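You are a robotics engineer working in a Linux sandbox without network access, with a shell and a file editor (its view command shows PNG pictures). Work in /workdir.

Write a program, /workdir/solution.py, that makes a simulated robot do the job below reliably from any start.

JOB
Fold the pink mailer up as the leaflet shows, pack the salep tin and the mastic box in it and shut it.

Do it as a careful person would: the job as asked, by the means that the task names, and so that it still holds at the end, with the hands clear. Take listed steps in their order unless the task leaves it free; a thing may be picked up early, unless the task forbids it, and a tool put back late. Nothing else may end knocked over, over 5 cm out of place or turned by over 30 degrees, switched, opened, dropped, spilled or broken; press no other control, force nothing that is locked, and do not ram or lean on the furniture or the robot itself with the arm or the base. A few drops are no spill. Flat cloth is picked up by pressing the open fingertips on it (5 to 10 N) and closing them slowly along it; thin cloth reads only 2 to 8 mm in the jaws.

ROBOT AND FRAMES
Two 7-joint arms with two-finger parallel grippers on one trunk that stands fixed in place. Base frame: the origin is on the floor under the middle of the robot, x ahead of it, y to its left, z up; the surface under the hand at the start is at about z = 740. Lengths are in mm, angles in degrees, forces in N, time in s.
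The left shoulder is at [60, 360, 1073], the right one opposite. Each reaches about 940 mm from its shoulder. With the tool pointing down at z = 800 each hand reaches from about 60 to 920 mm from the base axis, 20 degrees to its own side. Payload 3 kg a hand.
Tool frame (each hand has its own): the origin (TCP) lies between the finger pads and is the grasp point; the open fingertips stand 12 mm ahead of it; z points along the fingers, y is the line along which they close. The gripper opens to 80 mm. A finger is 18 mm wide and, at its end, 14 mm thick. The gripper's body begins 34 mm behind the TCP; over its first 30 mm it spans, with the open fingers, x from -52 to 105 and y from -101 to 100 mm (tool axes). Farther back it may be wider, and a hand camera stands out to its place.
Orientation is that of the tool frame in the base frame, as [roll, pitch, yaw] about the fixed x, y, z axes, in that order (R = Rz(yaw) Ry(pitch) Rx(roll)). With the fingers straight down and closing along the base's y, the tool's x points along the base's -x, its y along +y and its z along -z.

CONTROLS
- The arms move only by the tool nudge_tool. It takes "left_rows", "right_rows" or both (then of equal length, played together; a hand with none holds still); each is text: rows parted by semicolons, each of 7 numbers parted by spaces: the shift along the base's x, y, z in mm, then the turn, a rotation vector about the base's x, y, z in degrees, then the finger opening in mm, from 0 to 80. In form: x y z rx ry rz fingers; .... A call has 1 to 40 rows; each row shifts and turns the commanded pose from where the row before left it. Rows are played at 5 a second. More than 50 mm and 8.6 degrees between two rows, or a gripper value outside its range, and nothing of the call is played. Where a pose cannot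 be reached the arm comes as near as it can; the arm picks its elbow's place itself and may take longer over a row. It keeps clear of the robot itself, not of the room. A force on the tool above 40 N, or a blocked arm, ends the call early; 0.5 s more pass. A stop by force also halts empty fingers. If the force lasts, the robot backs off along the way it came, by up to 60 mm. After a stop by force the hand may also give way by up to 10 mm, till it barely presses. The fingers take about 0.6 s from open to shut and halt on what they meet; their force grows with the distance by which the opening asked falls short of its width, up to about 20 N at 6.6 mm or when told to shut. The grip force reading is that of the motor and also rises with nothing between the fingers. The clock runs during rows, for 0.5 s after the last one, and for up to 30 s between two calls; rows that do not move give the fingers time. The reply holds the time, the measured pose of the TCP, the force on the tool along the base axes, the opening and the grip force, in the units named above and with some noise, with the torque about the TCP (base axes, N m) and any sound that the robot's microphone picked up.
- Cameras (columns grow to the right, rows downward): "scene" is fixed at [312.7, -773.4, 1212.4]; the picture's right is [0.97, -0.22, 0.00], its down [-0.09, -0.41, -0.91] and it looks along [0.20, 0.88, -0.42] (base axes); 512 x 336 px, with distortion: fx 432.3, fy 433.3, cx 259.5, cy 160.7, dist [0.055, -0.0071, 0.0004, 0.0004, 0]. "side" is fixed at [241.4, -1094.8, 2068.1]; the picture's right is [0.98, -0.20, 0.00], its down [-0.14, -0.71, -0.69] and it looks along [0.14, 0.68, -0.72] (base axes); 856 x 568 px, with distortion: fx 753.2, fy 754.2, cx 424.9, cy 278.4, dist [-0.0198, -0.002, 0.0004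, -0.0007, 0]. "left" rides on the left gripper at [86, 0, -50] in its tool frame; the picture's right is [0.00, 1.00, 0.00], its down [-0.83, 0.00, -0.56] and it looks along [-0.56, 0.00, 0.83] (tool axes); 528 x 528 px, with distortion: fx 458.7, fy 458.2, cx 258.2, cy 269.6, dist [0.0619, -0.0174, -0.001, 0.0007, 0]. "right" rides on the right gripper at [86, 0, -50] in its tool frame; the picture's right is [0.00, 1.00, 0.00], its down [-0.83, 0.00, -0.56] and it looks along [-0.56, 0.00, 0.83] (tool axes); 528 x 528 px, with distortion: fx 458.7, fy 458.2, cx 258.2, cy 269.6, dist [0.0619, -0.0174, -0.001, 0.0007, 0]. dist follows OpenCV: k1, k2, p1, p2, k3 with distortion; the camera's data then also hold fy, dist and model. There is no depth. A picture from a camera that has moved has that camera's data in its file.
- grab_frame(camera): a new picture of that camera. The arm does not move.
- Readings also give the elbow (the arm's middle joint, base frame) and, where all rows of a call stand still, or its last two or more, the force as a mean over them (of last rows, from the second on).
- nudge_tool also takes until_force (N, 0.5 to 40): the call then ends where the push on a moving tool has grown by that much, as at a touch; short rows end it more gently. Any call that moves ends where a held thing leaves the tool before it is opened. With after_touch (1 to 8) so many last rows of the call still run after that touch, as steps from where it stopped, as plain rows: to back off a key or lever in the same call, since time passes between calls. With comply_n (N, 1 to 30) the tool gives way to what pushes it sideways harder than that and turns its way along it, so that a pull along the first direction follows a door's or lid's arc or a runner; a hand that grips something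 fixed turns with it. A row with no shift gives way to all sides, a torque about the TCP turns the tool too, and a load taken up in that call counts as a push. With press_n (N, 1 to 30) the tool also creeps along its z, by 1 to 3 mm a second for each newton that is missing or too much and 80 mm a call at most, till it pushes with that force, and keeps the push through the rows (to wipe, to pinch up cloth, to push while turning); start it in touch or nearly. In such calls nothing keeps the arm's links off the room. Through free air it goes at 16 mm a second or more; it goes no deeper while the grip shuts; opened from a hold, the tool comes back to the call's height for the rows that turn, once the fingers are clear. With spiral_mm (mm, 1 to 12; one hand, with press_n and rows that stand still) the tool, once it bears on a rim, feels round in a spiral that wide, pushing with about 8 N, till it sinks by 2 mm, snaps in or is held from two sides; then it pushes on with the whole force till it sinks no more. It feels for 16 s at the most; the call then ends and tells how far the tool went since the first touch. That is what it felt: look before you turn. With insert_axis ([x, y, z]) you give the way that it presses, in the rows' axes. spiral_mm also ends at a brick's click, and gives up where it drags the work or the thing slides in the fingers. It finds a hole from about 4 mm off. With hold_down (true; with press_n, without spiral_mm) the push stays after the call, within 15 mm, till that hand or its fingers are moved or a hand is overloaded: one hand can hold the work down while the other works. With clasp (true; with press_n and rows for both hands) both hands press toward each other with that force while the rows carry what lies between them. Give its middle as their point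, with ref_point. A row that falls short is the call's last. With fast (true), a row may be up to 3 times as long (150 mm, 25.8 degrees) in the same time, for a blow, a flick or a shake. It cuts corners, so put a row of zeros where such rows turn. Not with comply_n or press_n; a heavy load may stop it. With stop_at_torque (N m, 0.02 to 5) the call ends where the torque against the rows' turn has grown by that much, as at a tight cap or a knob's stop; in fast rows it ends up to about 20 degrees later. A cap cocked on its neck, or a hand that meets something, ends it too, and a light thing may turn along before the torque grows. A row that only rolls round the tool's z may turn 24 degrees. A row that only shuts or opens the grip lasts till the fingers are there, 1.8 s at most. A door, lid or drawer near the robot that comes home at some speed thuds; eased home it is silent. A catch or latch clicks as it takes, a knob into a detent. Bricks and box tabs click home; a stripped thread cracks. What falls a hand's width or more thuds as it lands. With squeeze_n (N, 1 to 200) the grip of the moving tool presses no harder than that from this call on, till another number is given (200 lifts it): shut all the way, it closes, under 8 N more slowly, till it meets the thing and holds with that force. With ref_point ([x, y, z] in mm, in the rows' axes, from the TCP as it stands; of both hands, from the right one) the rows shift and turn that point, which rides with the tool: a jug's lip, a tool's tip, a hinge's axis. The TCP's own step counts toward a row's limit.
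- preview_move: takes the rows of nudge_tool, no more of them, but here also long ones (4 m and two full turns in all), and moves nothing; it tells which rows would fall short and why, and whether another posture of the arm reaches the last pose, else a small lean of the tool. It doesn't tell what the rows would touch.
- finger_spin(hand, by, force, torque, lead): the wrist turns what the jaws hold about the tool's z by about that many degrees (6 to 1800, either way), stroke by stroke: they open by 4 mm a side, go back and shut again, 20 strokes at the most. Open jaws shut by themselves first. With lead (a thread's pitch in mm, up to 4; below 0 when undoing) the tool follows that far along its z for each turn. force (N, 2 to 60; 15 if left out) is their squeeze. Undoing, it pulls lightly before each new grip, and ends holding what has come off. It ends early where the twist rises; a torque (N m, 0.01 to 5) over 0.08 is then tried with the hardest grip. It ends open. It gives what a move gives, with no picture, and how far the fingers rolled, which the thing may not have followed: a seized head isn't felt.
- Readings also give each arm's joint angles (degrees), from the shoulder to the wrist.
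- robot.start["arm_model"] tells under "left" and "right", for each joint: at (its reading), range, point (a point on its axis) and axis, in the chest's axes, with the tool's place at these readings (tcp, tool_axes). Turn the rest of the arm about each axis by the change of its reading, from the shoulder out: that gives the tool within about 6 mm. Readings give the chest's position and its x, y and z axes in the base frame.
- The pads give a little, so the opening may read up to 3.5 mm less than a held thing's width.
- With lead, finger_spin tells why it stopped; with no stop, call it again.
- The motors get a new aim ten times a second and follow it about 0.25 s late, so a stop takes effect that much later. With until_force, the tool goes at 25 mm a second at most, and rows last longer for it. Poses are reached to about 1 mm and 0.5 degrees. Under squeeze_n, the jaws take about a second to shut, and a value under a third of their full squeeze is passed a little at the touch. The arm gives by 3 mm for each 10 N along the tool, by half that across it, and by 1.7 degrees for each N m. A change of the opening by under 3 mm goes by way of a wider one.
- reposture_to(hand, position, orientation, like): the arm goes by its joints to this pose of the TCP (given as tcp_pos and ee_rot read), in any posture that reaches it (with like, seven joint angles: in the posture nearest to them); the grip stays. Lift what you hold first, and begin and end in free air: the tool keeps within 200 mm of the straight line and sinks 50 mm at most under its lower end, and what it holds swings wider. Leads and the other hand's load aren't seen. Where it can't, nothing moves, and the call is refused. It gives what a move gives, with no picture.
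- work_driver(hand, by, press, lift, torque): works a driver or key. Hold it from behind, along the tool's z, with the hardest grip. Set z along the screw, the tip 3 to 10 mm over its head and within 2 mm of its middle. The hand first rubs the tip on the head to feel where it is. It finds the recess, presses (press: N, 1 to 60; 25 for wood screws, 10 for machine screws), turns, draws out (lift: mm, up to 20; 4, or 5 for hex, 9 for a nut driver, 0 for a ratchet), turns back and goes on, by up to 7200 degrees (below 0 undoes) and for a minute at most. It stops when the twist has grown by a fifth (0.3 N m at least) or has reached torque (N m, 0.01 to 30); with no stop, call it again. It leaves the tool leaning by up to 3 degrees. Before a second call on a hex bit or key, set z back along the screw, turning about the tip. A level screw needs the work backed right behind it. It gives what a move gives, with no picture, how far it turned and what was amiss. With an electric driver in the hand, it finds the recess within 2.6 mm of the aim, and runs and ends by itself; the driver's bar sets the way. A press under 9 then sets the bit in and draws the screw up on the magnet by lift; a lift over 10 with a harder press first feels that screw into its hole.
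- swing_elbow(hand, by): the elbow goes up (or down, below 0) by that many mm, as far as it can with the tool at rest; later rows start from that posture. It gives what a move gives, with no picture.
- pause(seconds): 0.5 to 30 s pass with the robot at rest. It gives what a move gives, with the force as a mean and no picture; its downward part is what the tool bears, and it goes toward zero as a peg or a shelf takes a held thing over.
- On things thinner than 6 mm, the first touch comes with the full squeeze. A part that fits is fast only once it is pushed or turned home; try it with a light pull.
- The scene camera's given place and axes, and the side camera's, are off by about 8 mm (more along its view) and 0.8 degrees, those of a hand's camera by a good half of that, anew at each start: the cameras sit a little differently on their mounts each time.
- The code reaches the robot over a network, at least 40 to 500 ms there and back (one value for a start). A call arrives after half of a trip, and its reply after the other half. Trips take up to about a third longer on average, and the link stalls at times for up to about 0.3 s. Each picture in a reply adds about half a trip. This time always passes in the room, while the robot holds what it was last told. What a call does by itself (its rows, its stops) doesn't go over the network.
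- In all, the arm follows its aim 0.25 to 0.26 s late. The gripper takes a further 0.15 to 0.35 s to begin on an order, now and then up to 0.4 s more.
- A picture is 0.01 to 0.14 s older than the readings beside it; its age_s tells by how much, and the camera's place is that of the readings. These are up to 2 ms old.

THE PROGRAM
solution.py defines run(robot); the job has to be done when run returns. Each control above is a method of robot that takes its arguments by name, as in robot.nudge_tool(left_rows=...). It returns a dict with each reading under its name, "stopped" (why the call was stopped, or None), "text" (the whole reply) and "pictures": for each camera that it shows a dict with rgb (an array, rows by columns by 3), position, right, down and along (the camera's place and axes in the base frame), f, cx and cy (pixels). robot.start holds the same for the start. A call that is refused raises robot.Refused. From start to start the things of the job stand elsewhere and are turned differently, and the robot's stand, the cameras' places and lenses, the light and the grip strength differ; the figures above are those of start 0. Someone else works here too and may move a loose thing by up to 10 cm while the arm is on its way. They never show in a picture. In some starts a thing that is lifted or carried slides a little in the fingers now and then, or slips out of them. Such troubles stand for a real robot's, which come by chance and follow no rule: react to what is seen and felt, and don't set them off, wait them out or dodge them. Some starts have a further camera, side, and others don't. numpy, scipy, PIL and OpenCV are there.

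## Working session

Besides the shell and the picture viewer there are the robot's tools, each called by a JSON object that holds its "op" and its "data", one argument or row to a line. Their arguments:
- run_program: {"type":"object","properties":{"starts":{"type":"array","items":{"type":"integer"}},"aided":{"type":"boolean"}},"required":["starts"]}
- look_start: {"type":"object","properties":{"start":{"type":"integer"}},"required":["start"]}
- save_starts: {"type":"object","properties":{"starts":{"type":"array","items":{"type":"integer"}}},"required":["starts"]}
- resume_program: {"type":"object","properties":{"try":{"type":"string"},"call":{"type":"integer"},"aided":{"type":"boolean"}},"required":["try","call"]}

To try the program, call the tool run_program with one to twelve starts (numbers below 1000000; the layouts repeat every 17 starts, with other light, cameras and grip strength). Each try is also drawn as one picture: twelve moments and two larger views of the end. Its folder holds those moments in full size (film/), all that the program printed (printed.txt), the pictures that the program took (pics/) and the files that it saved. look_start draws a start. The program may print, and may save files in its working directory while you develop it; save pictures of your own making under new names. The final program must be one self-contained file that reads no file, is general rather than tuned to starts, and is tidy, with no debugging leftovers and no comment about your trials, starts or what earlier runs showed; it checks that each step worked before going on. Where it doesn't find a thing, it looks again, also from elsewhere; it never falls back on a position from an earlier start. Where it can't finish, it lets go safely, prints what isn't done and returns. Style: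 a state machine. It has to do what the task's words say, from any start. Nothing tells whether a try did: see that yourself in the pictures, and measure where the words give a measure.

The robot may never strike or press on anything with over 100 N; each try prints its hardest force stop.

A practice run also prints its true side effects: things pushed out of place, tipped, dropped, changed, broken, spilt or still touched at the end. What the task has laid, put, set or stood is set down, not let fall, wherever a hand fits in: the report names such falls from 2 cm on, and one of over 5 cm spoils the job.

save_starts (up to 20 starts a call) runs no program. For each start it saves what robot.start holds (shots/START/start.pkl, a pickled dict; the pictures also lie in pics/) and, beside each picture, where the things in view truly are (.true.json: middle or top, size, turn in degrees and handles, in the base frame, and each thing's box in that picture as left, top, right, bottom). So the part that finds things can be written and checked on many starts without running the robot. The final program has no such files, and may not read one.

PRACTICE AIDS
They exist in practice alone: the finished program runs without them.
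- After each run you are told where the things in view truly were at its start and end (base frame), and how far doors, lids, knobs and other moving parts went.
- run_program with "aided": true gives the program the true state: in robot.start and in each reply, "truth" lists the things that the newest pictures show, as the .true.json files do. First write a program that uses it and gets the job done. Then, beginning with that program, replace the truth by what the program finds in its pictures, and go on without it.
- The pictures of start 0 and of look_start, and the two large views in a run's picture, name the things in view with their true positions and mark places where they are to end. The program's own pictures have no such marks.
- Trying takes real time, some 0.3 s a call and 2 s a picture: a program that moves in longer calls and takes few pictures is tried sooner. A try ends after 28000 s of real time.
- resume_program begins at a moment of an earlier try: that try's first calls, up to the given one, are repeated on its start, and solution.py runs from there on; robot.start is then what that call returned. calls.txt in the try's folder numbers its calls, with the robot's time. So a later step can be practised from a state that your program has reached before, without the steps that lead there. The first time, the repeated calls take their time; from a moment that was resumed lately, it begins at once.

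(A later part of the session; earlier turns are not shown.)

```bash
cd /workdir; cat src/c_arms.py
```

```text
# ---------------------------------------------------------------------------------------------- arms

DOWN = [0, 0, -1]
TIP, FINGER = 12.4, 14.0
INNER_EDGE, OUTER_EDGE = (-9, 0, TIP), (9, 0, TIP)
ELBOW_UP = (0, 0, 0, 135, 0, 45, -90)
ELBOW_IN = (90, 70, -97, 132, 73, 84, -134)
ELBOW_OUT = (-80, 30, 90, 135, -38, 52, -58)


def rest(side):
    return Pose(vec(540, -330 * side, TABLE + 230), -90 * side)


class Arms:
    """Moves the hands along ways (lists of poses) and keeps track of what they were last told."""

    def __init__(self, robot):
        self.robot = robot
        self.reply = robot.start
        self.holding = {}
        self.aim = {side: self.measured(side).opened(float(np.clip(round(self.opening(side)), 0, 80)))
                    for side in NAME}

    def read(self, side, what):
        return np.array(self.reply[f'{NAME[side]}_{what}'], float)

    def force(self, side):
        return self.read(side, 'force')

    def opening(self, side):
        return float(self.read(side, 'opening'))

    def measured(self, side):
        turn = Rotation.from_euler('xyz', self.read(side, 'ee_rot'), degrees=True) * UPRIGHT.inv()
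        az, pitch, tilt = turn.as_euler('ZYX', degrees=True)
        return Pose(self.read(side, 'tcp_pos'), wrap(az, -120 * side), -pitch, tilt)

    def picture(self, side):
        return self.robot.grab_frame(camera=NAME[side])['pictures'][NAME[side]]

    def wait(self, seconds):
        self.reply = self.robot.pause(seconds=seconds)

    def rows(self, side, way, step, turn):
        """The rows that lead along a way, the number of the pose that each heads for, and the last pose."""
        here, rows, targets = self.aim[side], [], []
        for k, goal in enumerate(way):
            goal = replace(goal, az=wrap(goal.az, -120 * side), grip=here.grip if goal.grip is None else goal.grip)
            shift = goal.p - here.p
            angles = vec(here.az, here.lean, here.tilt)
            swing = vec(goal.az, goal.lean, goal.tilt) - angles
            n = int(max(1, np.ceil(max(np.linalg.norm(shift) / step, np.abs(swing).sum() / turn) - 1e-6)))
            for i in range(n):
                before, after = attitude(*angles + swing * i / n), attitude(*angles + swing * (i + 1) / n)
                rows.append([*shift / n, *(after * before.inv()).as_rotvec(degrees=True), goal.grip])
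                targets.append(k)
            here = goal
        return rows, targets, here

    def move(self, ways, step=45.0, turn=8.0, wait=0, **options):
        """Plays a way for each hand named, then wait rows at rest. Gives what is left of the ways after a stop."""
        plans = {side: self.rows(side, way, step, turn) for side, way in ways.items()}
        n = max(len(rows) for rows, _, _ in plans.values()) + wait
        for rows, targets, end in plans.values():
            targets += targets[-1:] * (n - len(rows))
            rows += [[0] * 6 + [end.grip]] * (n - len(rows))
        for i in range(0, n, 40):
            text = {f'{NAME[side]}_rows': ';'.join(' '.join(f'{v:.3f}' for v in row) for row in rows[i:i + 40])
                    for side, (rows, _, _) in plans.items()}
            self.reply = self.robot.nudge_tool(**text, **options)
            if self.reply['stopped']:
                row = re.search(r'stopped in row (\d+)', self.reply['text'])
                row = min(i + (int(row[1]) - 1 if row else 0), n - 1)
                for side in NAME:
                    self.aim[side] = self.measured(side).opened(
                        plans[side][0][row][6] if side in plans else self.aim[side].grip)
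                return {side: ways[side][targets[row]:] for side, (_, targets, _) in plans.items()}
        for side, (_, _, end) in plans.items():
            self.aim[side] = end.up(self.measured(side).p[2] - end.p[2]) if 'press_n' in options else end
        return {}

    def go(self, ways, **options):
        """Moves to the end of the ways, and goes on after a stop unless a free hand has run into something."""
        for _ in range(4):
            ways = self.move(ways, **options)
            if not ways:
                return
            side = LEFT if '(left hand)' in self.reply['text'] else RIGHT
            if 'force on the tool passed' in self.reply['text'] and side not in self.holding:
                break
            for holder, push in self.holding.items():
                if holder not in ways:
                    self.bear(holder, push)
        raise Setback('a hand met something in its way')

    def grip(self, side, opening, wait=2, **options):
        self.go({side: [self.aim[side].opened(opening)]}, wait=wait, **options)

    def bear(self, side, push, tries=9):
        """Edges on until the hand pushes with the given force."""
        for _ in range(tries):
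            miss = push + self.force(side)
            if np.linalg.norm(miss) < 1.5 + 0.05 * np.linalg.norm(push):
                return
            shift = 0.35 * miss
            self.move({side: [self.aim[side].moved(shift * min(1, 4 / np.linalg.norm(shift)))]}, step=1.5, wait=3)

    def hold(self, side, pose, force, sideways=0):
        """Comes down on the card at pose and stays pressed on it."""
        self.holding[side] = vec(0, 0, -force) + sideways
        self.go({side: [pose.up(z) for z in (17, 10, 6, 4, 2)]}, step=8, wait=3)
        self.bear(side, self.holding[side])
        require(abs(self.measured(side).p[2] - pose.p[2]) < 8, 'the card is not where the hand was to hold it')

    def touch(self, side, pose):
        """Sets the fingertips lightly on the table at pose."""
        self.go({side: [pose.up(z) for z in (13, 6, 3, 1, -0.5)]}, step=12, wait=3)
        for _ in range(6):
            if self.force(side)[2] > 1.5:
                return
            self.go({side: [self.aim[side].up(-1)]}, wait=3)

    def let_go(self, side):
        """Takes a holding hand off the card, up and outwards."""
        at, out = self.aim[side], vec(0, -side, 0)
        self.go({side: [at.up(12), at.up(35).moved(30 * out), at.up(70).moved(130 * out)]})
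        del self.holding[side]

    def way_home(self, side):
        x, y, z = self.aim[side].p
        return [replace(self.aim[side], p=vec(x, (y + rest(side).p[1]) / 2, max(z, TABLE + 150))), rest(side)]

    def settle(self, side, posture=ELBOW_UP):
        """Brings the hand to its resting place and the arm into the given posture."""
        home = rest(side)
        self.go({side: self.way_home(side)})
        if np.abs(self.read(side, 'joint angles') - posture)[[1, 4]].max() > 10:
            self.reply = self.robot.reposture_to(hand=NAME[side], position=home.p.tolist(), like=list(posture),
                                                 orientation=home.R.as_euler('xyz', degrees=True).tolist())
```

```bash
cd /workdir; cat src/d_job.py
```

```text
# ---------------------------------------------------------------------------------------------- the job

def rim(crease, radius, angle, y=0.0):
    """A point on the underside of a flap that has come up by angle about its crease in the table's plane."""
    return (crease + radius * cos(angle) + SKIN * sin(angle), y, SKIN + radius * sin(angle) - SKIN * cos(angle))


class Job:
    """The steps. Each looks at its result and raises Setback if that is not as it should be.

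    The lead hand is the one on the lid's side of the blank once that lies across the robot. Steps that are done on
    both sides of the mailer take which: 1 for the side of the lead hand, -1 for the other.
    """

    def __init__(self, robot):
        self.arms = Arms(robot)
        self.eyes = Eyes()
        self.mailer, self.tin, self.mastic = make_mailer(), make_tin(), make_mastic()
        self.lead = None
        self.flat_place = None

    @property
    def box(self):
        return self.mailer.frame

    @property
    def across(self):
        """The mailer's frame, turned so that x runs towards the front wall and the lid, one for each hand."""
        return self.box.turned(90 * self.lead)

    def angle(self, *hinges):
        return sum(self.mailer.angles[hinge] for hinge in hinges)

    # ------------------------------------------------------------------ looking

    def views_from(self, poses):
        self.arms.go({side: [pose.opened(80)] for side, pose in poses.items()}, wait=1)
        return [self.eyes.view(side, self.arms.picture(side), self.arms.measured(side), self.arms.measured(-side))
                for side in poses]

    def seek(self, *things):
        """Looks over the table from one place after another until the things are found."""
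        missing = list(things)
        for x, y, lean in ((540, 260, 0), (540, 400, 22), (680, 240, 10), (420, 240, 10), (680, 420, 22), (420, 420, 22)):
            views = self.views_from({side: Pose(vec(x, -y * side, TABLE + 330), -90 * side, lean) for side in NAME})
            missing = [thing for thing in missing if not self.eyes.find(thing, views)]
            if not missing:
                return
        raise Setback(f'the {missing[0].name} is nowhere to be seen')

    def vantage(self, side, ahead=0.0, height=230.0, az=-90.0, lean=0.0):
        x, y, _ = self.box.point(0, 80 if self.angle('back') < 45 else 10)
        return Frame(x, y, -90).pose(side, (170, ahead, height), az + 90, lean)

    def look(self, sides=None):
        """Measures the mailer anew with the hands that are free, and from other places if that fails."""
        arms = self.arms
        sides = sides or [side for side in NAME if side not in arms.holding]
        arms.go({side: arms.way_home(side) for side in sides})
        for ahead, height in ((0, 230), (-60, 280), (0, 330)):
            views = self.views_from({side: self.vantage(side, ahead, height) for side in sides})
            if self.eyes.follow(self.mailer, views):
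                return
        raise Setback('the mailer cannot be made out')

    def retreat(self):
        """Takes both hands straight up, away from whatever they were at, and to their resting places."""
        arms = self.arms
        arms.holding.clear()
        for side in NAME:
            arms.move({side: [arms.aim[side].opened(max(arms.aim[side].grip, 30))]}, wait=2, squeeze_n=200)
            arms.move({side: [arms.aim[side].drawn_back(15), arms.aim[side].drawn_back(50).up(20)]}, step=15)
            arms.settle(side)

    # ------------------------------------------------------------------ making room

    def survey(self):
        self.seek(self.mailer, self.tin, self.mastic)
        self.lead = RIGHT if cos(self.box.yaw) < 0 else LEFT
        self.flat_place = Frame(float(np.clip(self.box.x, 530, 600)), 50 * self.lead, 90 + 90 * self.lead)

    def in_the_way(self, x, y):
        """Whether an item at this place would lie where the blank is turned or the hands work."""
        frames = [self.box.towards(self.flat_place, k) for k in np.linspace(0, 1, 11)]
        corners = np.array([frame.point(*c)[:2] for frame in frames for c in self.mailer.flat_corners])
        return np.hypot(x - self.flat_place.x, y) < 370 or np.linalg.norm(corners - (x, y), axis=1).min() < 65

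    def pick(self, item, az_wanted):
        """Takes an item from the table. Gives the hand and the pose in which it was gripped."""
        arms, side = self.arms, item.side

        def above(z):
            az = min((item.frame.yaw, item.frame.yaw + 180), key=lambda a: abs(wrap(a + az_wanted * side)))
            return Pose(item.frame.point(0, 0, z) + max(0, z - 70) / 2 * vec(cos(az), sin(az), 0), az, grip=80)

        arms.go({-side: arms.way_home(-side)})
        for z in (170, 70, 70, 70):
            before = item.frame
            view, = self.views_from({side: above(z)})
            if not self.eyes.follow(item, [view]):
                self.seek(item)
                raise Setback(f'the {item.name} was not where it had been')
            if z < 100 and np.linalg.norm(item.frame.point(0, 0) - before.point(0, 0)) < 8:
                break
        grasp = above(GRIP_HEIGHT)
        arms.go({side: [above(36)]})
        require(not arms.move({side: [grasp]}, step=5, until_force=8), f'a finger came down on the {item.name}')
        arms.grip(side, 0, wait=4)
        require(self.has(side, item), f'the fingers missed the {item.name}')
        return side, grasp.opened(0)

    def has(self, side, item):
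        return abs(self.arms.opening(side) - item.width + 1.5) < 4

    def carry(self, side, item, way, **options):
        self.arms.go({side: way}, **options)
        require(self.has(side, item), f'the {item.name} slipped out of the fingers')

    def set_down(self, side, pose):
        """Lowers what the hand holds until it stands on the table at pose, and lets go."""
        arms = self.arms
        arms.go({side: [pose.up(12)]}, step=30)
        arms.move({side: [pose.up(0.5)]}, step=4, wait=1, until_force=4)
        arms.grip(side, 80, wait=3)
        arms.go({side: [arms.aim[side].up(120)]})

    def clear(self):
        """Moves the two items to the sides if they lie in the way."""
        for item in (self.tin, self.mastic):
            if self.in_the_way(item.frame.x, item.frame.y):
                x = self.flat_place.x
                y = next((y for y in -item.side * np.arange(380, 540, 20) if not self.in_the_way(x, y)),
                         -540 * item.side)
                side, grasp = self.pick(item, 90)
                spot = Pose(vec(x, y, grasp.p[2]), 0 if cos(grasp.az) > 0 else 180, grip=0)
                self.carry(side, item, [grasp.up(18), spot.up(18)], step=30, wait=1)
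                self.set_down(side, spot)
                item.frame = Frame(x, y, spot.az)
                self.arms.settle(side)

    def turn(self):
        """Slides the blank under two fingertips until it lies across the robot."""
        arms, goal = self.arms, self.flat_place
        for _ in range(4):
            self.look()
            start = self.box
            if abs(wrap(goal.yaw - start.yaw)) < 10 and abs(goal.x - start.x) < 25 and abs(goal.y - start.y) < 40:
                return
            spot = max(((x, y) for x in (-112, 112) for y in (-55, 55)),
                       key=lambda p: min(frame.along(*p)[1] for frame in (start, goal)))

            def at(k, side):
                frame = start.towards(goal, k)
                out = -side * frame.along(*spot)
                return Pose(frame.point(0, 0, CARD + TIP) + out, heading(*out[:2]), grip=0)

            arms.go({side: [at(0, side).up(120)] for side in NAME})
            arms.go({side: [at(0, side).up(z) for z in (15, 6, 2)] for side in NAME}, step=25, wait=2)
            arms.move({side: [arms.aim[side]] for side in NAME}, wait=5, press_n=5, insert_axis=DOWN)
            length = max(sum(np.linalg.norm(at(k + 0.1, side).p - at(k, side).p) for k in np.arange(0, 1.1, 0.1))
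                         for side in NAME)
            arms.go({side: [at(k, side).up(arms.aim[side].p[2] - at(k, side).p[2])
                            for k in sweep(0, 1.12, int(length / 3) + 1)] for side in NAME},
                    press_n=5, insert_axis=DOWN)
            arms.go({side: [arms.aim[side].up(z) for z in (4, 25, 110)] for side in NAME})
            self.mailer.frame = goal
        raise Setback('the blank does not come round')

    def calibrate(self):
        """Finds how the cameras sit on the hands, from views of the flat blank from several directions."""
        views = []
        for place in ((-70, 230, -165, 0), (0, 170, -90, 15), (70, 230, -20, 0), (0, 230, -90, 0)):
            views += self.views_from({side: self.vantage(side, *place) for side in NAME})
        require(self.eyes.calibrate(self.mailer, views), 'the views of the blank do not agree')
        for side in NAME:
            self.arms.settle(side)

    # ------------------------------------------------------------------ front and back

    def pry(self, side, pose_at, radius, force, inward):
        """With a finger on the table beside the card's edge, presses against that edge.

        Gives how far from the expected place the edge was felt, and how far the arm gives under the force.
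        """
        arms = self.arms
        arms.go({side: [arms.aim[side].moved(4.5 * inward)]}, step=2, wait=3)
        arms.bear(side, force * inward + vec(0, 0, -0.5), tries=7)
        require(-arms.force(side) @ inward > 0.6 * force, 'the finger found no edge')
        error = (arms.measured(side).p - pose_at(0, radius).p) @ inward
        give = (arms.aim[side].p - arms.measured(side).p) @ inward
        return inward * (min(error, 0) + max(error - 1, 0)), give

    def lift_flap(self, side, hinge, crease, radius):
        """Brings a flap of the flat blank up by its edge, far enough for a finger to get under it."""
        arms = self.arms
        for force in (8.5, 9.5, 10.5):
            if self.angle(hinge) > 16:
                return
            frame = self.across
            inward = frame.along(-side, 0)

            def edge(a, r):
                return frame.pose(side, rim(crease, r, a, 24), 90, 0, np.interp(a, (16, 52), (-1, 18)), 0,
                                  ref=(0, -FINGER, TIP))

            beside = edge(0, radius + 5)
            hold = frame.pose(-side, (88 - crease, 8, 0), 0, -27, grip=80, ref=OUTER_EDGE)
            self.mailer.expect({hinge: 24})
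            arms.go({side: [beside.up(110)]})
            arms.go({-side: [hold.up(110)]})
            arms.go({side: [beside.up(25)], -side: [hold.up(25)]}, wait=1)
            arms.touch(side, beside)
            arms.hold(-side, hold, 18, -3.5 * inward)
            error, give = self.pry(side, edge, radius, force, inward)
            arms.go({side: [edge(a, radius - np.interp(a, (40, 60), (give, 10))).moved(error)
                            for a in sweep(0, 60, 15)]}, wait=1)
            arms.go({side: [edge(50, radius - 6), edge(40, radius + 2), edge(40, radius + 22)]}, step=15)
            arms.go({-side: [hold.up(4), hold.up(30)]}, step=15)
            arms.holding.clear()
            self.look()
        require(self.angle(hinge) > 16, f'the {hinge} does not come up')

    def crease_wall(self, side, frame, target):
        """Presses the wall under the fingertips down to the target angle, so that it springs back to upright."""
        arms, inward = self.arms, frame.along(-side, 0)
        for _ in range(14):
            pose, force = arms.measured(side), arms.force(side)
            x, _, z = frame.local(pose.p + pose.R.apply(INNER_EDGE))
            u, w = side * x - HALF_Y, z - SKIN
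            angle = heading(u, w) + np.degrees(SKIN / np.hypot(u, w))
            if angle > target - 0.7:
                break
            down = np.clip(min(0.8 * (target - angle), 0.5 * (17 - force[2])), 0, 4)
            shift = vec(0, 0, -down) + 0.4 * (0.3 * force[2] + 1 + force @ inward) * inward
            arms.go({side: [arms.aim[side].moved(shift)]}, step=2.5, wait=7)
        arms.go({side: [arms.aim[side].up(0.4 * max(0, force[2] - 8))]}, wait=25)

    def push_over(self, side, crease, radius, held_at, start, end, target=None):
        """Gets under a lifted flap and turns it over, while the other hand holds the blank."""
        arms, frame = self.arms, self.across
        inward = frame.along(-side, 0)

        def under(a, r=radius - 10, lean=-25):
            return frame.pose(side, rim(crease, r, a), 0, lean, grip=30, ref=INNER_EDGE)

        hold = frame.pose(-side, (held_at - crease, 0, 0), 0, -25, grip=70, ref=OUTER_EDGE)
        beside = under(start, radius - 8).moved(-20 * inward)
        arms.go({side: [beside.up(40).moved(-15 * inward)], -side: [hold.up(100), hold.up(25)]})
        arms.go({side: [beside]}, wait=1)
        arms.hold(-side, hold, 16, -2 * inward)
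        arms.go({side: [under(a) for a in np.linspace(start, end, 20)]}, step=8, wait=2)
        if target:
            self.crease_wall(side, frame, target)
        back = [under(a, lean=-20) for a in sweep(end, end / 2 - 5, 4)]
        arms.go({side: back + [back[-1].up(50).moved(-20 * inward)]}, step=18)
        arms.go({-side: [hold.up(z) for z in (4, 30, 100)]})
        arms.holding.clear()

    def fold_front(self):
        self.lift_flap(-self.lead, 'front', HALF_Y, FRONT)
        self.mailer.expect({'front': 88}, {('front ear', side): -10 for side in NAME})
        self.push_over(-self.lead, HALF_Y, FRONT, 125, 24, 136, target=149)
        self.look()
        require(self.angle('front') > 78, 'the front wall does not stay up')

    def bend_tuck(self):
        """Bends the tuck flap up: it is the handle by which the lid and the back wall are raised."""
        self.lift_flap(self.lead, 'tuck', HALF_Y + BACK + LID, TUCK)
        self.mailer.expect({'tuck': 60})
        self.push_over(self.lead, HALF_Y + BACK + LID, TUCK, 95, 21, 120)
        self.look()
        require(self.angle('tuck') > 48, 'the tuck flap does not stay up')

    def raise_back(self):
        """Turns the blank by the tuck flap until the lid points away, then swings the lid and the back wall up."""
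        arms, side, start = self.arms, self.lead, self.box
        goal = Frame(float(np.clip(self.flat_place.x - 70, 490, 530)), -60 * side, 270)

        def pinch(frame, back, flap, grip=0):
            y, z = vec(HALF_Y, SKIN) + (BACK + LID) * vec(cos(back), sin(back)) + (TUCK - 3.6) * vec(cos(flap), sin(flap))
            return frame.turned(90 * side).pose(side, (y, 28, z), 90, 0, 90 - flap, grip).flipped()

        def flap_at(back):
            return np.interp(back, (0, 80, 142), (92, 92, 120))

        arms.settle(-side)
        flap = self.angle('tuck') + 6
        arms.go({side: [pinch(start, 0, flap, 40).drawn_back(45)]})
        arms.go({side: [pinch(start, 0, flap, 40)]}, step=15, wait=1)
        arms.grip(side, 0, wait=3)
        require(arms.opening(side) > 1.5, 'the fingers missed the tuck flap')
< truncated lines 292-410 >
...es not stay in')

    def raise_strip(self, side):
        """Lifts the strip of a side by its end until a finger gets under it, and stands it up."""
        arms, box = self.arms, self.box

        def end(a, r, tilt, lean=0, grip=0, depth=0):
            return box.pose(side, rim(HALF_X, r, a), -90, lean, tilt, grip, ref=(0, grip / 2 + FINGER, TIP - depth))

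        def under(a, r):
            return end(a, r, np.interp(a, (6, 30), (-4, -25)), np.interp(a, (30, 60), (0, -12)), depth=9).moved(error)

        beside = end(0, STRIP + 5, 1)
        arms.go({side: [beside.up(60), beside.up(25)]}, wait=1)
        arms.touch(side, beside)
        error, give = self.pry(side, lambda a, r: end(a, r, 1), STRIP, 5, box.along(-side, 0))
        arms.go({side: [end(a, STRIP - give - a / 20, np.interp(a, (6, 25), (1, -15))).moved(error)
                        for a in sweep(0, 42, 14)]}, wait=1)
        arms.go({side: [end(42, STRIP + 12, -15), under(20, STRIP + 14), under(6, STRIP + 10)]}, step=15, wait=2)
        arms.go({side: [under(a, STRIP - 4) for a in np.interp(range(19), (0, 6, 12, 18), (6, 20, 40, 65))]},
                step=8, wait=1)
        arms.go({side: [end(a, STRIP - 16, -15, -12, 40) for a in np.linspace(70, 92, 6)]}, step=8, wait=1)

    def roll_in(self, side):
        """Rolls the upper half of the standing strip over the ears and down inside them."""
        arms, box = self.arms, self.box

        def over(a, r, grip, tilt, corner):
            top = vec(HALF_X, SIDE + SKIN) + ROLL * vec(-sin(a / 2), cos(a / 2))
            x, z = top + r * vec(-sin(a), cos(a)) + SKIN * vec(cos(a), sin(a))
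            return box.pose(side, (x, 0, z), -90, -12, tilt, grip, ref=(0, grip / 2 + corner, TIP))

        def down(a):
            return over(a, np.interp(a, (80, 120), (38, 43)), np.interp(a, (90, 115, 140, 160), (66, 54, 42, 28)),
                        np.interp(a, (110, 155), (-12, 0)), 0)

        arms.go({side: [over(a, 42, 66, -12, FINGER) for a in sweep(0, 80, 10)]}, step=8, wait=1)
        arms.go({side: [down(a) for a in sweep(80, 110, 5)]}, step=8, wait=1)
        arms.let_go(-side)
        for start, end in ((110, 140), (140, 160)):
            arms.go({side: [down(a) for a in sweep(start, end, 5)]}, step=8, wait=1)

    def latch(self, side):
        """Squeezes the two walls of a side together until the tabs sit in their slots. Tells whether they do."""
        arms = self.arms

        def astride(z, grip=0, tilt=0):
            return self.box.pose(side, (85 - np.interp(grip, (12, 30), (0, 7)), 0, z), -90, -12, tilt, grip)

        arms.go({side: [astride(35, 30, 8), astride(33, 28, 16)]}, wait=2)
        for _ in range(3):
            arms.move({side: [astride(32, tilt=16)]}, wait=6, squeeze_n=200)
            arms.move({side: [astride(35)]}, turn=4, wait=4)
            if arms.opening(side) < 11:
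                break
            arms.move({side: [astride(35)]}, wait=4, squeeze_n=5)
            arms.move({side: [astride(32, tilt=16)]}, turn=4, wait=1)
        arms.move({side: [astride(35)]}, wait=4, squeeze_n=6)
        for z in (33, 30, 27, 24, 21):
            arms.move({side: [astride(z)]}, wait=4)
            if arms.force(side)[2] > 22:
                break
        arms.move({side: [arms.aim[side].opened(70)]}, wait=3, squeeze_n=200)
        arms.go({side: [astride(50).opened(70), astride(110).opened(70)]})

    def fold_side(self, which):
        side = which * self.lead
        self.get_ready(side, ELBOW_IN)
        self.mailer.expect({('outer', side): 90, ('top', side): 90, ('inner', side): 90},
                           {('front ear', side): 90, ('back ear', side): 90, 'front': 86, 'back': 85})
        self.raise_strip(side)
        self.roll_in(side)
        self.latch(side)
        self.look()
        require(self.angle(('outer', side)) > 82, 'the tabs of a side wall are not in their slots')

    def lid_hinge(self):
        """Where the lid's crease lies, as y and z in the mailer's frame."""
        return vec(HALF_Y, SKIN) + BACK * vec(cos(self.angle('back')), sin(self.angle('back')))

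    def fold_wing(self, which):
        """Sweeps a wing of the upright lid forward and pinches it against the lid."""
        arms, side = self.arms, which * self.lead
        self.get_ready(side, ELBOW_UP)
        box, out = self.box, self.box.along(45 * side, 0)
        lid_y = self.lid_hinge()[0] + 46 * cos(self.angle('back', 'lid'))

        def wing(a):
            r, corner = np.interp(a, (70, 100), (37, 31)), np.interp(a, (70, 100), (FINGER, 0))
            at = (WING_X + r * cos(a) + SKIN * sin(a), lid_y - r * sin(a) + SKIN * cos(a), np.interp(a, (50, 100), (102, 112)))
            return box.pose(side, at, 0, -66, grip=36, ref=(-9, 18 + corner, TIP))

        gap = CARD + 30 * sin(156)
        pinch = box.pose(side, (WING_X + 30 * cos(156), lid_y + SKIN - gap / 2, 112), 0, -66, grip=36, ref=INNER_EDGE)
        self.mailer.expect({('wing', side): 89, 'back': 89, 'lid': 0})
        arms.go({side: [wing(-14).moved(2 * out).up(60), wing(-14).moved(out), wing(-14)]}, step=35)
        arms.go({side: [wing(a) for a in sweep(-14, 125, 21)]}, step=8, wait=1)
        arms.go({side: [pinch]}, step=5, wait=1)
        arms.grip(side, gap, wait=28)
        arms.grip(side, 36)
        arms.go({side: [wing(a) for a in (125, 110, 95, 80)] + [wing(80).moved(out)]}, step=12)
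        self.look()
        require(self.angle(('wing', side)) > 78, 'a wing does not stay in')

    def fold_tuck(self):
        """Takes the tuck flap from above and bends it forward against the lid."""
        arms, side = self.arms, -self.lead
        self.get_ready(side, ELBOW_OUT)
        box, hinge, upright = self.box, self.lid_hinge(), self.angle('back', 'lid')

        def pinch(lid, flap, grip=0):
            y, z = hinge + LID * vec(cos(lid), sin(lid)) + (TUCK - 8) * vec(cos(flap), sin(flap))
            return box.pose(side, (0, y, z), 0, 0, flap - 90, grip)

        flap = upright + self.angle('tuck')
        ready = pinch(upright, flap, 50)
        self.mailer.expect({'back': 84, 'lid': -17, 'tuck': 50})
        arms.go({side: [ready.drawn_back(45).moved(box.along(150 * side, 0)), ready.drawn_back(45)]})
        arms.go({side: [ready]}, step=15, wait=1)
        arms.grip(side, 0, wait=3)
        require(arms.opening(side) > 1.5, 'the fingers missed the tuck flap')
        arms.go({side: [pinch(upright + k * (40 - upright), flap + k * (148 - flap)) for k in sweep(0, 1, 14)]},
                step=15, wait=1)
        arms.wait(5)
        arms.go({side: [pinch(40 + 28 * k, 148 - 28 * k) for k in sweep(0, 1, 5)]}, step=15, wait=1)
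        arms.grip(side, 50)
        at = arms.aim[side]
        arms.go({side: [at.drawn_back(45), replace(at, tilt=0).up(70).moved(box.along(150 * side, -20))]})
        arms.let_go(-side)
        arms.settle(side)
        self.look()
        require(self.angle('tuck') > 35, 'the tuck flap does not stay bent')

    # ------------------------------------------------------------------ packing and shutting

    def is_inside(self, item):
        x, y, _ = self.box.local(item.frame.point(0, 0))
        return abs(x) < HALF_X and abs(y) < HALF_Y

    def stow(self, side, item, grasp, x, height):
        """Carries the item in over the side wall, in front of the wing, and sets it down across the floor."""
        arms = self.arms

        def at(x, y, z):
            return self.box.pose(side, (x, y, z), -90)

        self.carry(side, item, [grasp.up(18), at(215, -30, 36)], step=30, wait=1)
        self.look([-side])
        self.carry(side, item, [at(215, -30, 95), at(x, -25, 95), at(x, 2, 85)], step=30, wait=1)
        item.frame, item.floor = Frame(*arms.aim[side].p[:2], arms.aim[side].az), 85 - GRIP_HEIGHT
        self.eyes.follow(item, [self.eyes.view(side, arms.picture(side), arms.measured(side), arms.measured(-side))])
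        y = 4.5 - self.box.local(item.frame.point(0, 0))[1] + self.box.local(arms.measured(side).p)[1]
        item.floor = CARD
        arms.move({side: [at(x, y, 85), at(x, y, height)]}, step=6, wait=1, until_force=8)
        require(arms.measured(side).p[2] < TABLE + 45, f'the {item.name} does not go in')
        arms.grip(side, item.width + 6, wait=4)
        arms.go({side: [at(x, y, 48)]}, step=8)
        item.frame = Frame(*at(x, 4, 0).p[:2], arms.aim[side].az)
        return at

    def pack(self, first):
        """Packs an item. The first is pushed on towards the side wall to make room for the second."""
        arms, item = self.arms, self.tin if first else self.mastic
        side, grasp = self.pick(item, 150)
        at = self.stow(side, item, grasp, *((17, 30) if first else (21, 23 + GRIP_HEIGHT - 6.5)))
        if first:
            x = 17 - item.width / 2 - 18
            arms.go({side: [at(x, 3, 48).opened(0), at(x, 3, 29.5)]}, step=10, wait=2)
            arms.go({side: [at(x + 23, 3, 29.5), at(x + 19, 3, 29.5)]}, step=4, wait=2)
            item.frame = Frame(*at(35, 4, 0).p[:2], item.frame.yaw)
        arms.go({side: [at(0, 0, 60), at(0, -30, 100), at(220, -30, 130)]})
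        self.look()
        self.eyes.follow(item, self.views_from({hand: self.vantage(hand, -40, 230, -90, 12) for hand in NAME}))
        require(self.is_inside(item), f'the {item.name} is not in the mailer')

    def shut_lid(self):
        """Pushes the lid over with the rear finger while the front finger bends the tuck flap and steers it in."""
        arms, side = self.arms, self.lead
        self.get_ready(side, ELBOW_UP)
        box, hinge = self.box, vec(HALF_Y - 1, BACK + SKIN)

        def push(lid, from_end, tilt, grip):
            y, z = hinge + (LID - from_end) * vec(cos(lid), sin(lid)) + SKIN * vec(sin(lid), -cos(lid))
            return box.pose(side, (0, y, z), 0, 0, tilt, grip, ref=(0, -grip / 2, TIP))

        def cradle(lid, tuck, on_tuck, grip):
            """As push, with the front fingertip on the tuck flap, on_tuck from its crease."""
            under = on_tuck * sin(tuck) - SKIN * cos(tuck) + SKIN
            behind = np.sqrt(grip ** 2 - under ** 2)
            from_end = behind - on_tuck * cos(tuck) - SKIN * sin(tuck)
            return lid, from_end, lid - 180 + heading(behind, under), grip

        def through(*marks, steps):
            return [np.array([np.interp(k, range(len(marks)), column) for column in zip(*marks)])
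                    for k in sweep(0, len(marks) - 1, steps)]

        start, tuck = self.angle('back', 'lid') - 10, self.angle('tuck')
        ready = push(start, 15, -28, 80)
        self.mailer.expect({'back': 90, 'lid': 91, 'tuck': 88})
        arms.go({side: [ready.up(70).moved(box.along(120 * side, -40)), ready.up(60).moved(box.along(0, 5)), ready]},
                step=25, wait=1)
        arms.go({side: [push(*mark, 80) for mark in through((start, 15, -28), (90, 22, -28), (132, 36, -26), steps=18)]},
                step=8, wait=1)
        for mark in through((132, tuck - 6, 43, 76), (136, 114, 41, 55), steps=6):
            arms.go({side: [push(*cradle(*mark))]}, step=4, wait=1)
        for a, b in (((136, 114, 41), (149, 116, 39)), ((149, 116, 39), (158, 114, 29)), ((158, 114, 29), (166, 106, 15))):
            arms.go({side: [push(*cradle(*mark, 55)) for mark in through(a, b, steps=5)]}, step=4, wait=1)
        arms.go({side: [push(*mark, 55) for mark in through(cradle(166, 106, 15, 55)[:3], (168, 45, -20), (170, 28, -20), steps=10)]},
                step=4, wait=1)
        for lid in range(172, 192, 2):
            arms.go({side: [push(lid, 28, -15, 55)]}, step=4, wait=3)
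            if arms.force(side)[2] > (9 if lid > 177 else 6):
                break
        arms.wait(8)
        arms.go({side: [arms.aim[side].up(8), arms.aim[side].up(25)]}, step=3, wait=3)
        arms.go({side: [arms.aim[side].up(60)]})
        self.look()
        require(self.angle('back', 'lid') > 173, 'the lid does not stay shut')

    def inspect(self):
        for side in list(self.arms.holding):
            self.arms.let_go(side)
        self.arms.wait(5)
        self.mailer.expect({'lid': 91})
        self.look()
        require(self.angle('back', 'lid') > 173, 'the lid has come open again')
        for side in NAME:
            self.arms.settle(side)


# ---------------------------------------------------------------------------------------------- state machine

@dataclass(frozen=True)
class State:
    task: str
    action: callable
    then: str
    after_setback: str = None
    tries: int = 3


STATES = {
    'survey': State('find the blank and the two items', Job.survey, 'clear'),
    'clear': State('move the items out of the way', Job.clear, 'turn', tries=6),
    'turn': State('turn the blank into place', Job.turn, 'calibrate'),
    'calibrate': State('calibrate the hand cameras', Job.calibrate, 'front'),
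    'front': State('fold the front wall up', Job.fold_front, 'handle', tries=4),
    'handle': State('bend the tuck flap up', Job.bend_tuck, 'back', tries=4),
    'back': State('fold the back wall up', Job.raise_back, 'crease'),
    'crease': State('crease the back wall', Job.crease_back, 'first ears'),
    'first ears': State('turn the first ears in', lambda job: job.fold_ears(1), 'second ears'),
    'second ears': State('turn the other ears in', lambda job: job.fold_ears(-1), 'first side'),
    'first side': State('fold the first side wall', lambda job: job.fold_side(-1), 'second side'),
    'second side': State('fold the other side wall', lambda job: job.fold_side(1), 'first wing'),
    'first wing': State('fold the first wing', lambda job: job.fold_wing(1), 'second wing'),
    'second wing': State('fold the other wing', lambda job: job.fold_wing(-1), 'tuck'),
    'tuck': State('fold the tuck flap', Job.fold_tuck, 'tin'),
    'tin': State('pack the salep tin', lambda job: job.pack(True), 'mastic', tries=5),
    'mastic': State('pack the mastic box', lambda job: job.pack(False), 'shut', tries=5),
    'shut': State('shut the lid', Job.shut_lid, 'inspect', tries=4),
    'inspect': State('see that the lid stays shut', Job.inspect, 'done', after_setback='shut'),
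}


def work(job, refused, state='survey'):
    setbacks = Counter()
    shaken = False
    while state != 'done':
        step = STATES[state]
        try:
            if shaken and job.mailer.frame:
                job.look()
            shaken = False
            step.action(job)
            state = step.then
        except (Setback, refused) as why:
            print(f'Could not {step.task}: {why}.')
            setbacks[state] += 1
            shaken = True
            job.retreat()
            if setbacks[state] >= step.tries:
                names = list(STATES)
                print('Not done:', '; '.join(STATES[name].task for name in names[names.index(state):]) + '.')
                return
            state = step.after_setback or state
    print('The mailer is folded, packed and shut.')


def run(robot):
    work(Job(robot), robot.Refused)
```

```bash
cd /workdir; sed -n 285,415p src/d_job.py
```

```text
        arms.settle(-side)
        flap = self.angle('tuck') + 6
        arms.go({side: [pinch(start, 0, flap, 40).drawn_back(45)]})
        arms.go({side: [pinch(start, 0, flap, 40)]}, step=15, wait=1)
        arms.grip(side, 0, wait=3)
        require(arms.opening(side) > 1.5, 'the fingers missed the tuck flap')
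        arms.go({side: [pinch(start.towards(goal, k), 0, np.interp(k, (0, 1 / 3), (flap, 92))).up(5)
                        for k in np.linspace(0, 1, 18)] + [pinch(goal, 0, 92)]}, step=25, wait=1)
        self.mailer.frame = goal
        require(arms.opening(side) > 1.5, 'the tuck flap slipped out of the fingers')
        self.hold_down(-side)
        self.mailer.expect({'back': 77, 'lid': 1, 'tuck': 2})
        arms.go({side: [pinch(goal, a, flap_at(a)) for a in sweep(0, 142, 25)]}, step=20, wait=1)
        arms.wait(6)
        arms.go({side: [pinch(goal, a, flap_at(a) - 10) for a in sweep(142, 80, 7)]}, step=25, wait=1)
        arms.grip(side, 50)
        arms.go({side: [arms.aim[side].up(40), arms.aim[side].up(40).moved(vec(0, -200 * side, 0))]})
        self.look()
        require(self.angle('back') > 50, 'the back wall does not stay up')

    def crease_back(self):
        arms, side = self.arms, self.lead
        self.hold_down(-side)
        frame = self.across

        def behind(a):
            return frame.pose(side, rim(HALF_Y, 47, a, 34), 0, np.interp(a, (60, 115), (-31, -8)), grip=30,
                              ref=INNER_EDGE)

        ready, aside = behind(35).moved(frame.along(30 * side, 0)), frame.along(0, -250)
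        self.mailer.expect({'back': 88}, {('back ear', ear): -13 for ear in NAME})
        arms.settle(side)
        arms.go({side: [ready.moved(aside).up(170), ready.moved(aside).up(20), ready]})
        arms.go({side: [behind(a) for a in np.linspace(35, 138, 17)]}, step=8, wait=2)
        self.crease_wall(side, frame, 149.5)
        arms.go({side: [behind(a) for a in np.linspace(138, 35, 12)] + [ready]}, step=15)
        arms.go({side: [ready.moved(aside).up(20), ready.moved(aside).up(80)]})
        self.look()
        require(self.angle('back') > 82, 'the back wall does not stay upright')

    # ------------------------------------------------------------------ ears, sides, wings and tuck

    def hold_down(self, side):
        """Has a hand hold the mailer: on its side wall if that stands, else on the strip that lies flat."""
        arms = self.arms
        if side in arms.holding:
            return
        arms.settle(side)
        if self.angle(('outer', side)) > 80:
            top = self.box.pose(side, (89.3, -30, 60.6), -29, -33.5, -17.5, grip=0, ref=(-3, 0, TIP))
            arms.go({side: [top.up(50).moved(self.box.along(40 * side, 0)), top.up(25)]}, wait=1)
            arms.hold(side, top, 14, self.box.along(-2 * side, 0))
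        else:
            strip = self.box.pose(side, (188, 0, 0), 0, -20, grip=70, ref=OUTER_EDGE)
            arms.go({side: [strip.up(100), strip.up(25)]}, wait=1)
            arms.hold(side, strip, 16)

    def get_ready(self, side, posture):
        """Makes one hand ready for work on the mailer while the other holds it down."""
        if side in self.arms.holding:
            self.arms.let_go(side)
            self.look()
        if -side not in self.arms.holding:
            self.hold_down(-side)
            self.look()
        self.arms.settle(side, posture)

    def fold_back_ear(self, side):
        arms, box = self.arms, self.box

        def ear(a):
            grip, r = np.interp(a, (40, 90), (78, 36)), np.interp(a, (60, 100), (35, 43))
            at = (EAR_X + r * cos(a) + SKIN * sin(a), 57.5 - r * sin(a) + SKIN * cos(a), 35)
            return box.pose(side, at, -min(a, 90), -27, 0, grip, ref=(-9, -grip / 2, TIP))

        ready, out = ear(-22).moved(box.along(0, 2)), box.along(side * cos(22), sin(22))
        arms.go({side: [ready.moved(70 * out).up(60), ready.moved(45 * out), ready]}, step=30)
        arms.go({side: [ear(a) for a in sweep(-22, 146, 21)]}, wait=1)
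        arms.wait(5)
        arms.go({side: [ear(a) for a in sweep(146, 72, 7)]})

    def square_back(self, side):
        """Takes the folded back ear and draws the back wall upright by it."""
        arms = self.arms
        arms.go({side: [self.box.pose(side, (87, 22, 44), -88, -20, grip=30)]})
        arms.grip(side, 0, wait=5, squeeze_n=3)
        arms.go({side: [self.box.pose(side, (86, 14, 37), -88, -22)]}, step=3, wait=2)
        arms.grip(side, 36, squeeze_n=200)

    def fold_front_ear(self, side):
        arms, box = self.arms, self.box

        def ear(a):
            past = np.interp(a, (88, 105), (0, 1))
            at = (EAR_X + 38 * cos(a) + SKIN * sin(a), -57.5 + 38 * sin(a) - SKIN * cos(a) + 2 * past, 30)
            return box.pose(side, at, -90, -10, -20, 0, ref=(18 * past - 9, FINGER, TIP))

        ready = ear(-25).moved(box.along(0, -10))
        arms.go({side: [ready.up(50), ready]}, step=30)
        arms.go({side: [ear(a) for a in sweep(-25, 150, 20)]}, wait=1)
        arms.wait(5)
        arms.go({side: [ear(a) for a in sweep(150, 68, 8)]})

    def square_front(self, side):
        """Nudges the front wall upright from outside."""
        def at(x, y):
            return self.box.pose(side, (x, y, 45), -90, -15, grip=0, ref=INNER_EDGE)

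        self.arms.go({side: [at(115, -55), at(110, -80), at(65, -78)]}, step=25)
        self.arms.go({side: [at(65, -56.5)]}, step=5, wait=3)
        self.arms.go({side: [at(65, -75)]}, step=8)

    def fold_ears(self, which):
        """Turns in the two ears of one side. That pushes the walls out, so after the last ears they are set right."""
        arms, side = self.arms, which * self.lead
        self.get_ready(side, ELBOW_IN)
        walls = 83 if which > 0 else 88
        self.mailer.expect({('back ear', side): 83, ('front ear', side): 85, 'front': walls, 'back': walls})
        for fold, square in ((self.fold_back_ear, self.square_back), (self.fold_front_ear, self.square_front)):
            fold(side)
            if which < 0:
                square(side)
            arms.go({side: [arms.aim[side].up(45)]})
        self.look()
        require(min(self.angle(('back ear', side)), self.angle(('front ear', side))) > 60, 'an ear does not stay in')

    def raise_strip(self, side):
        """Lifts the strip of a side by its end until a finger gets under it, and stands it up."""
        arms, box = self.arms, self.box
```

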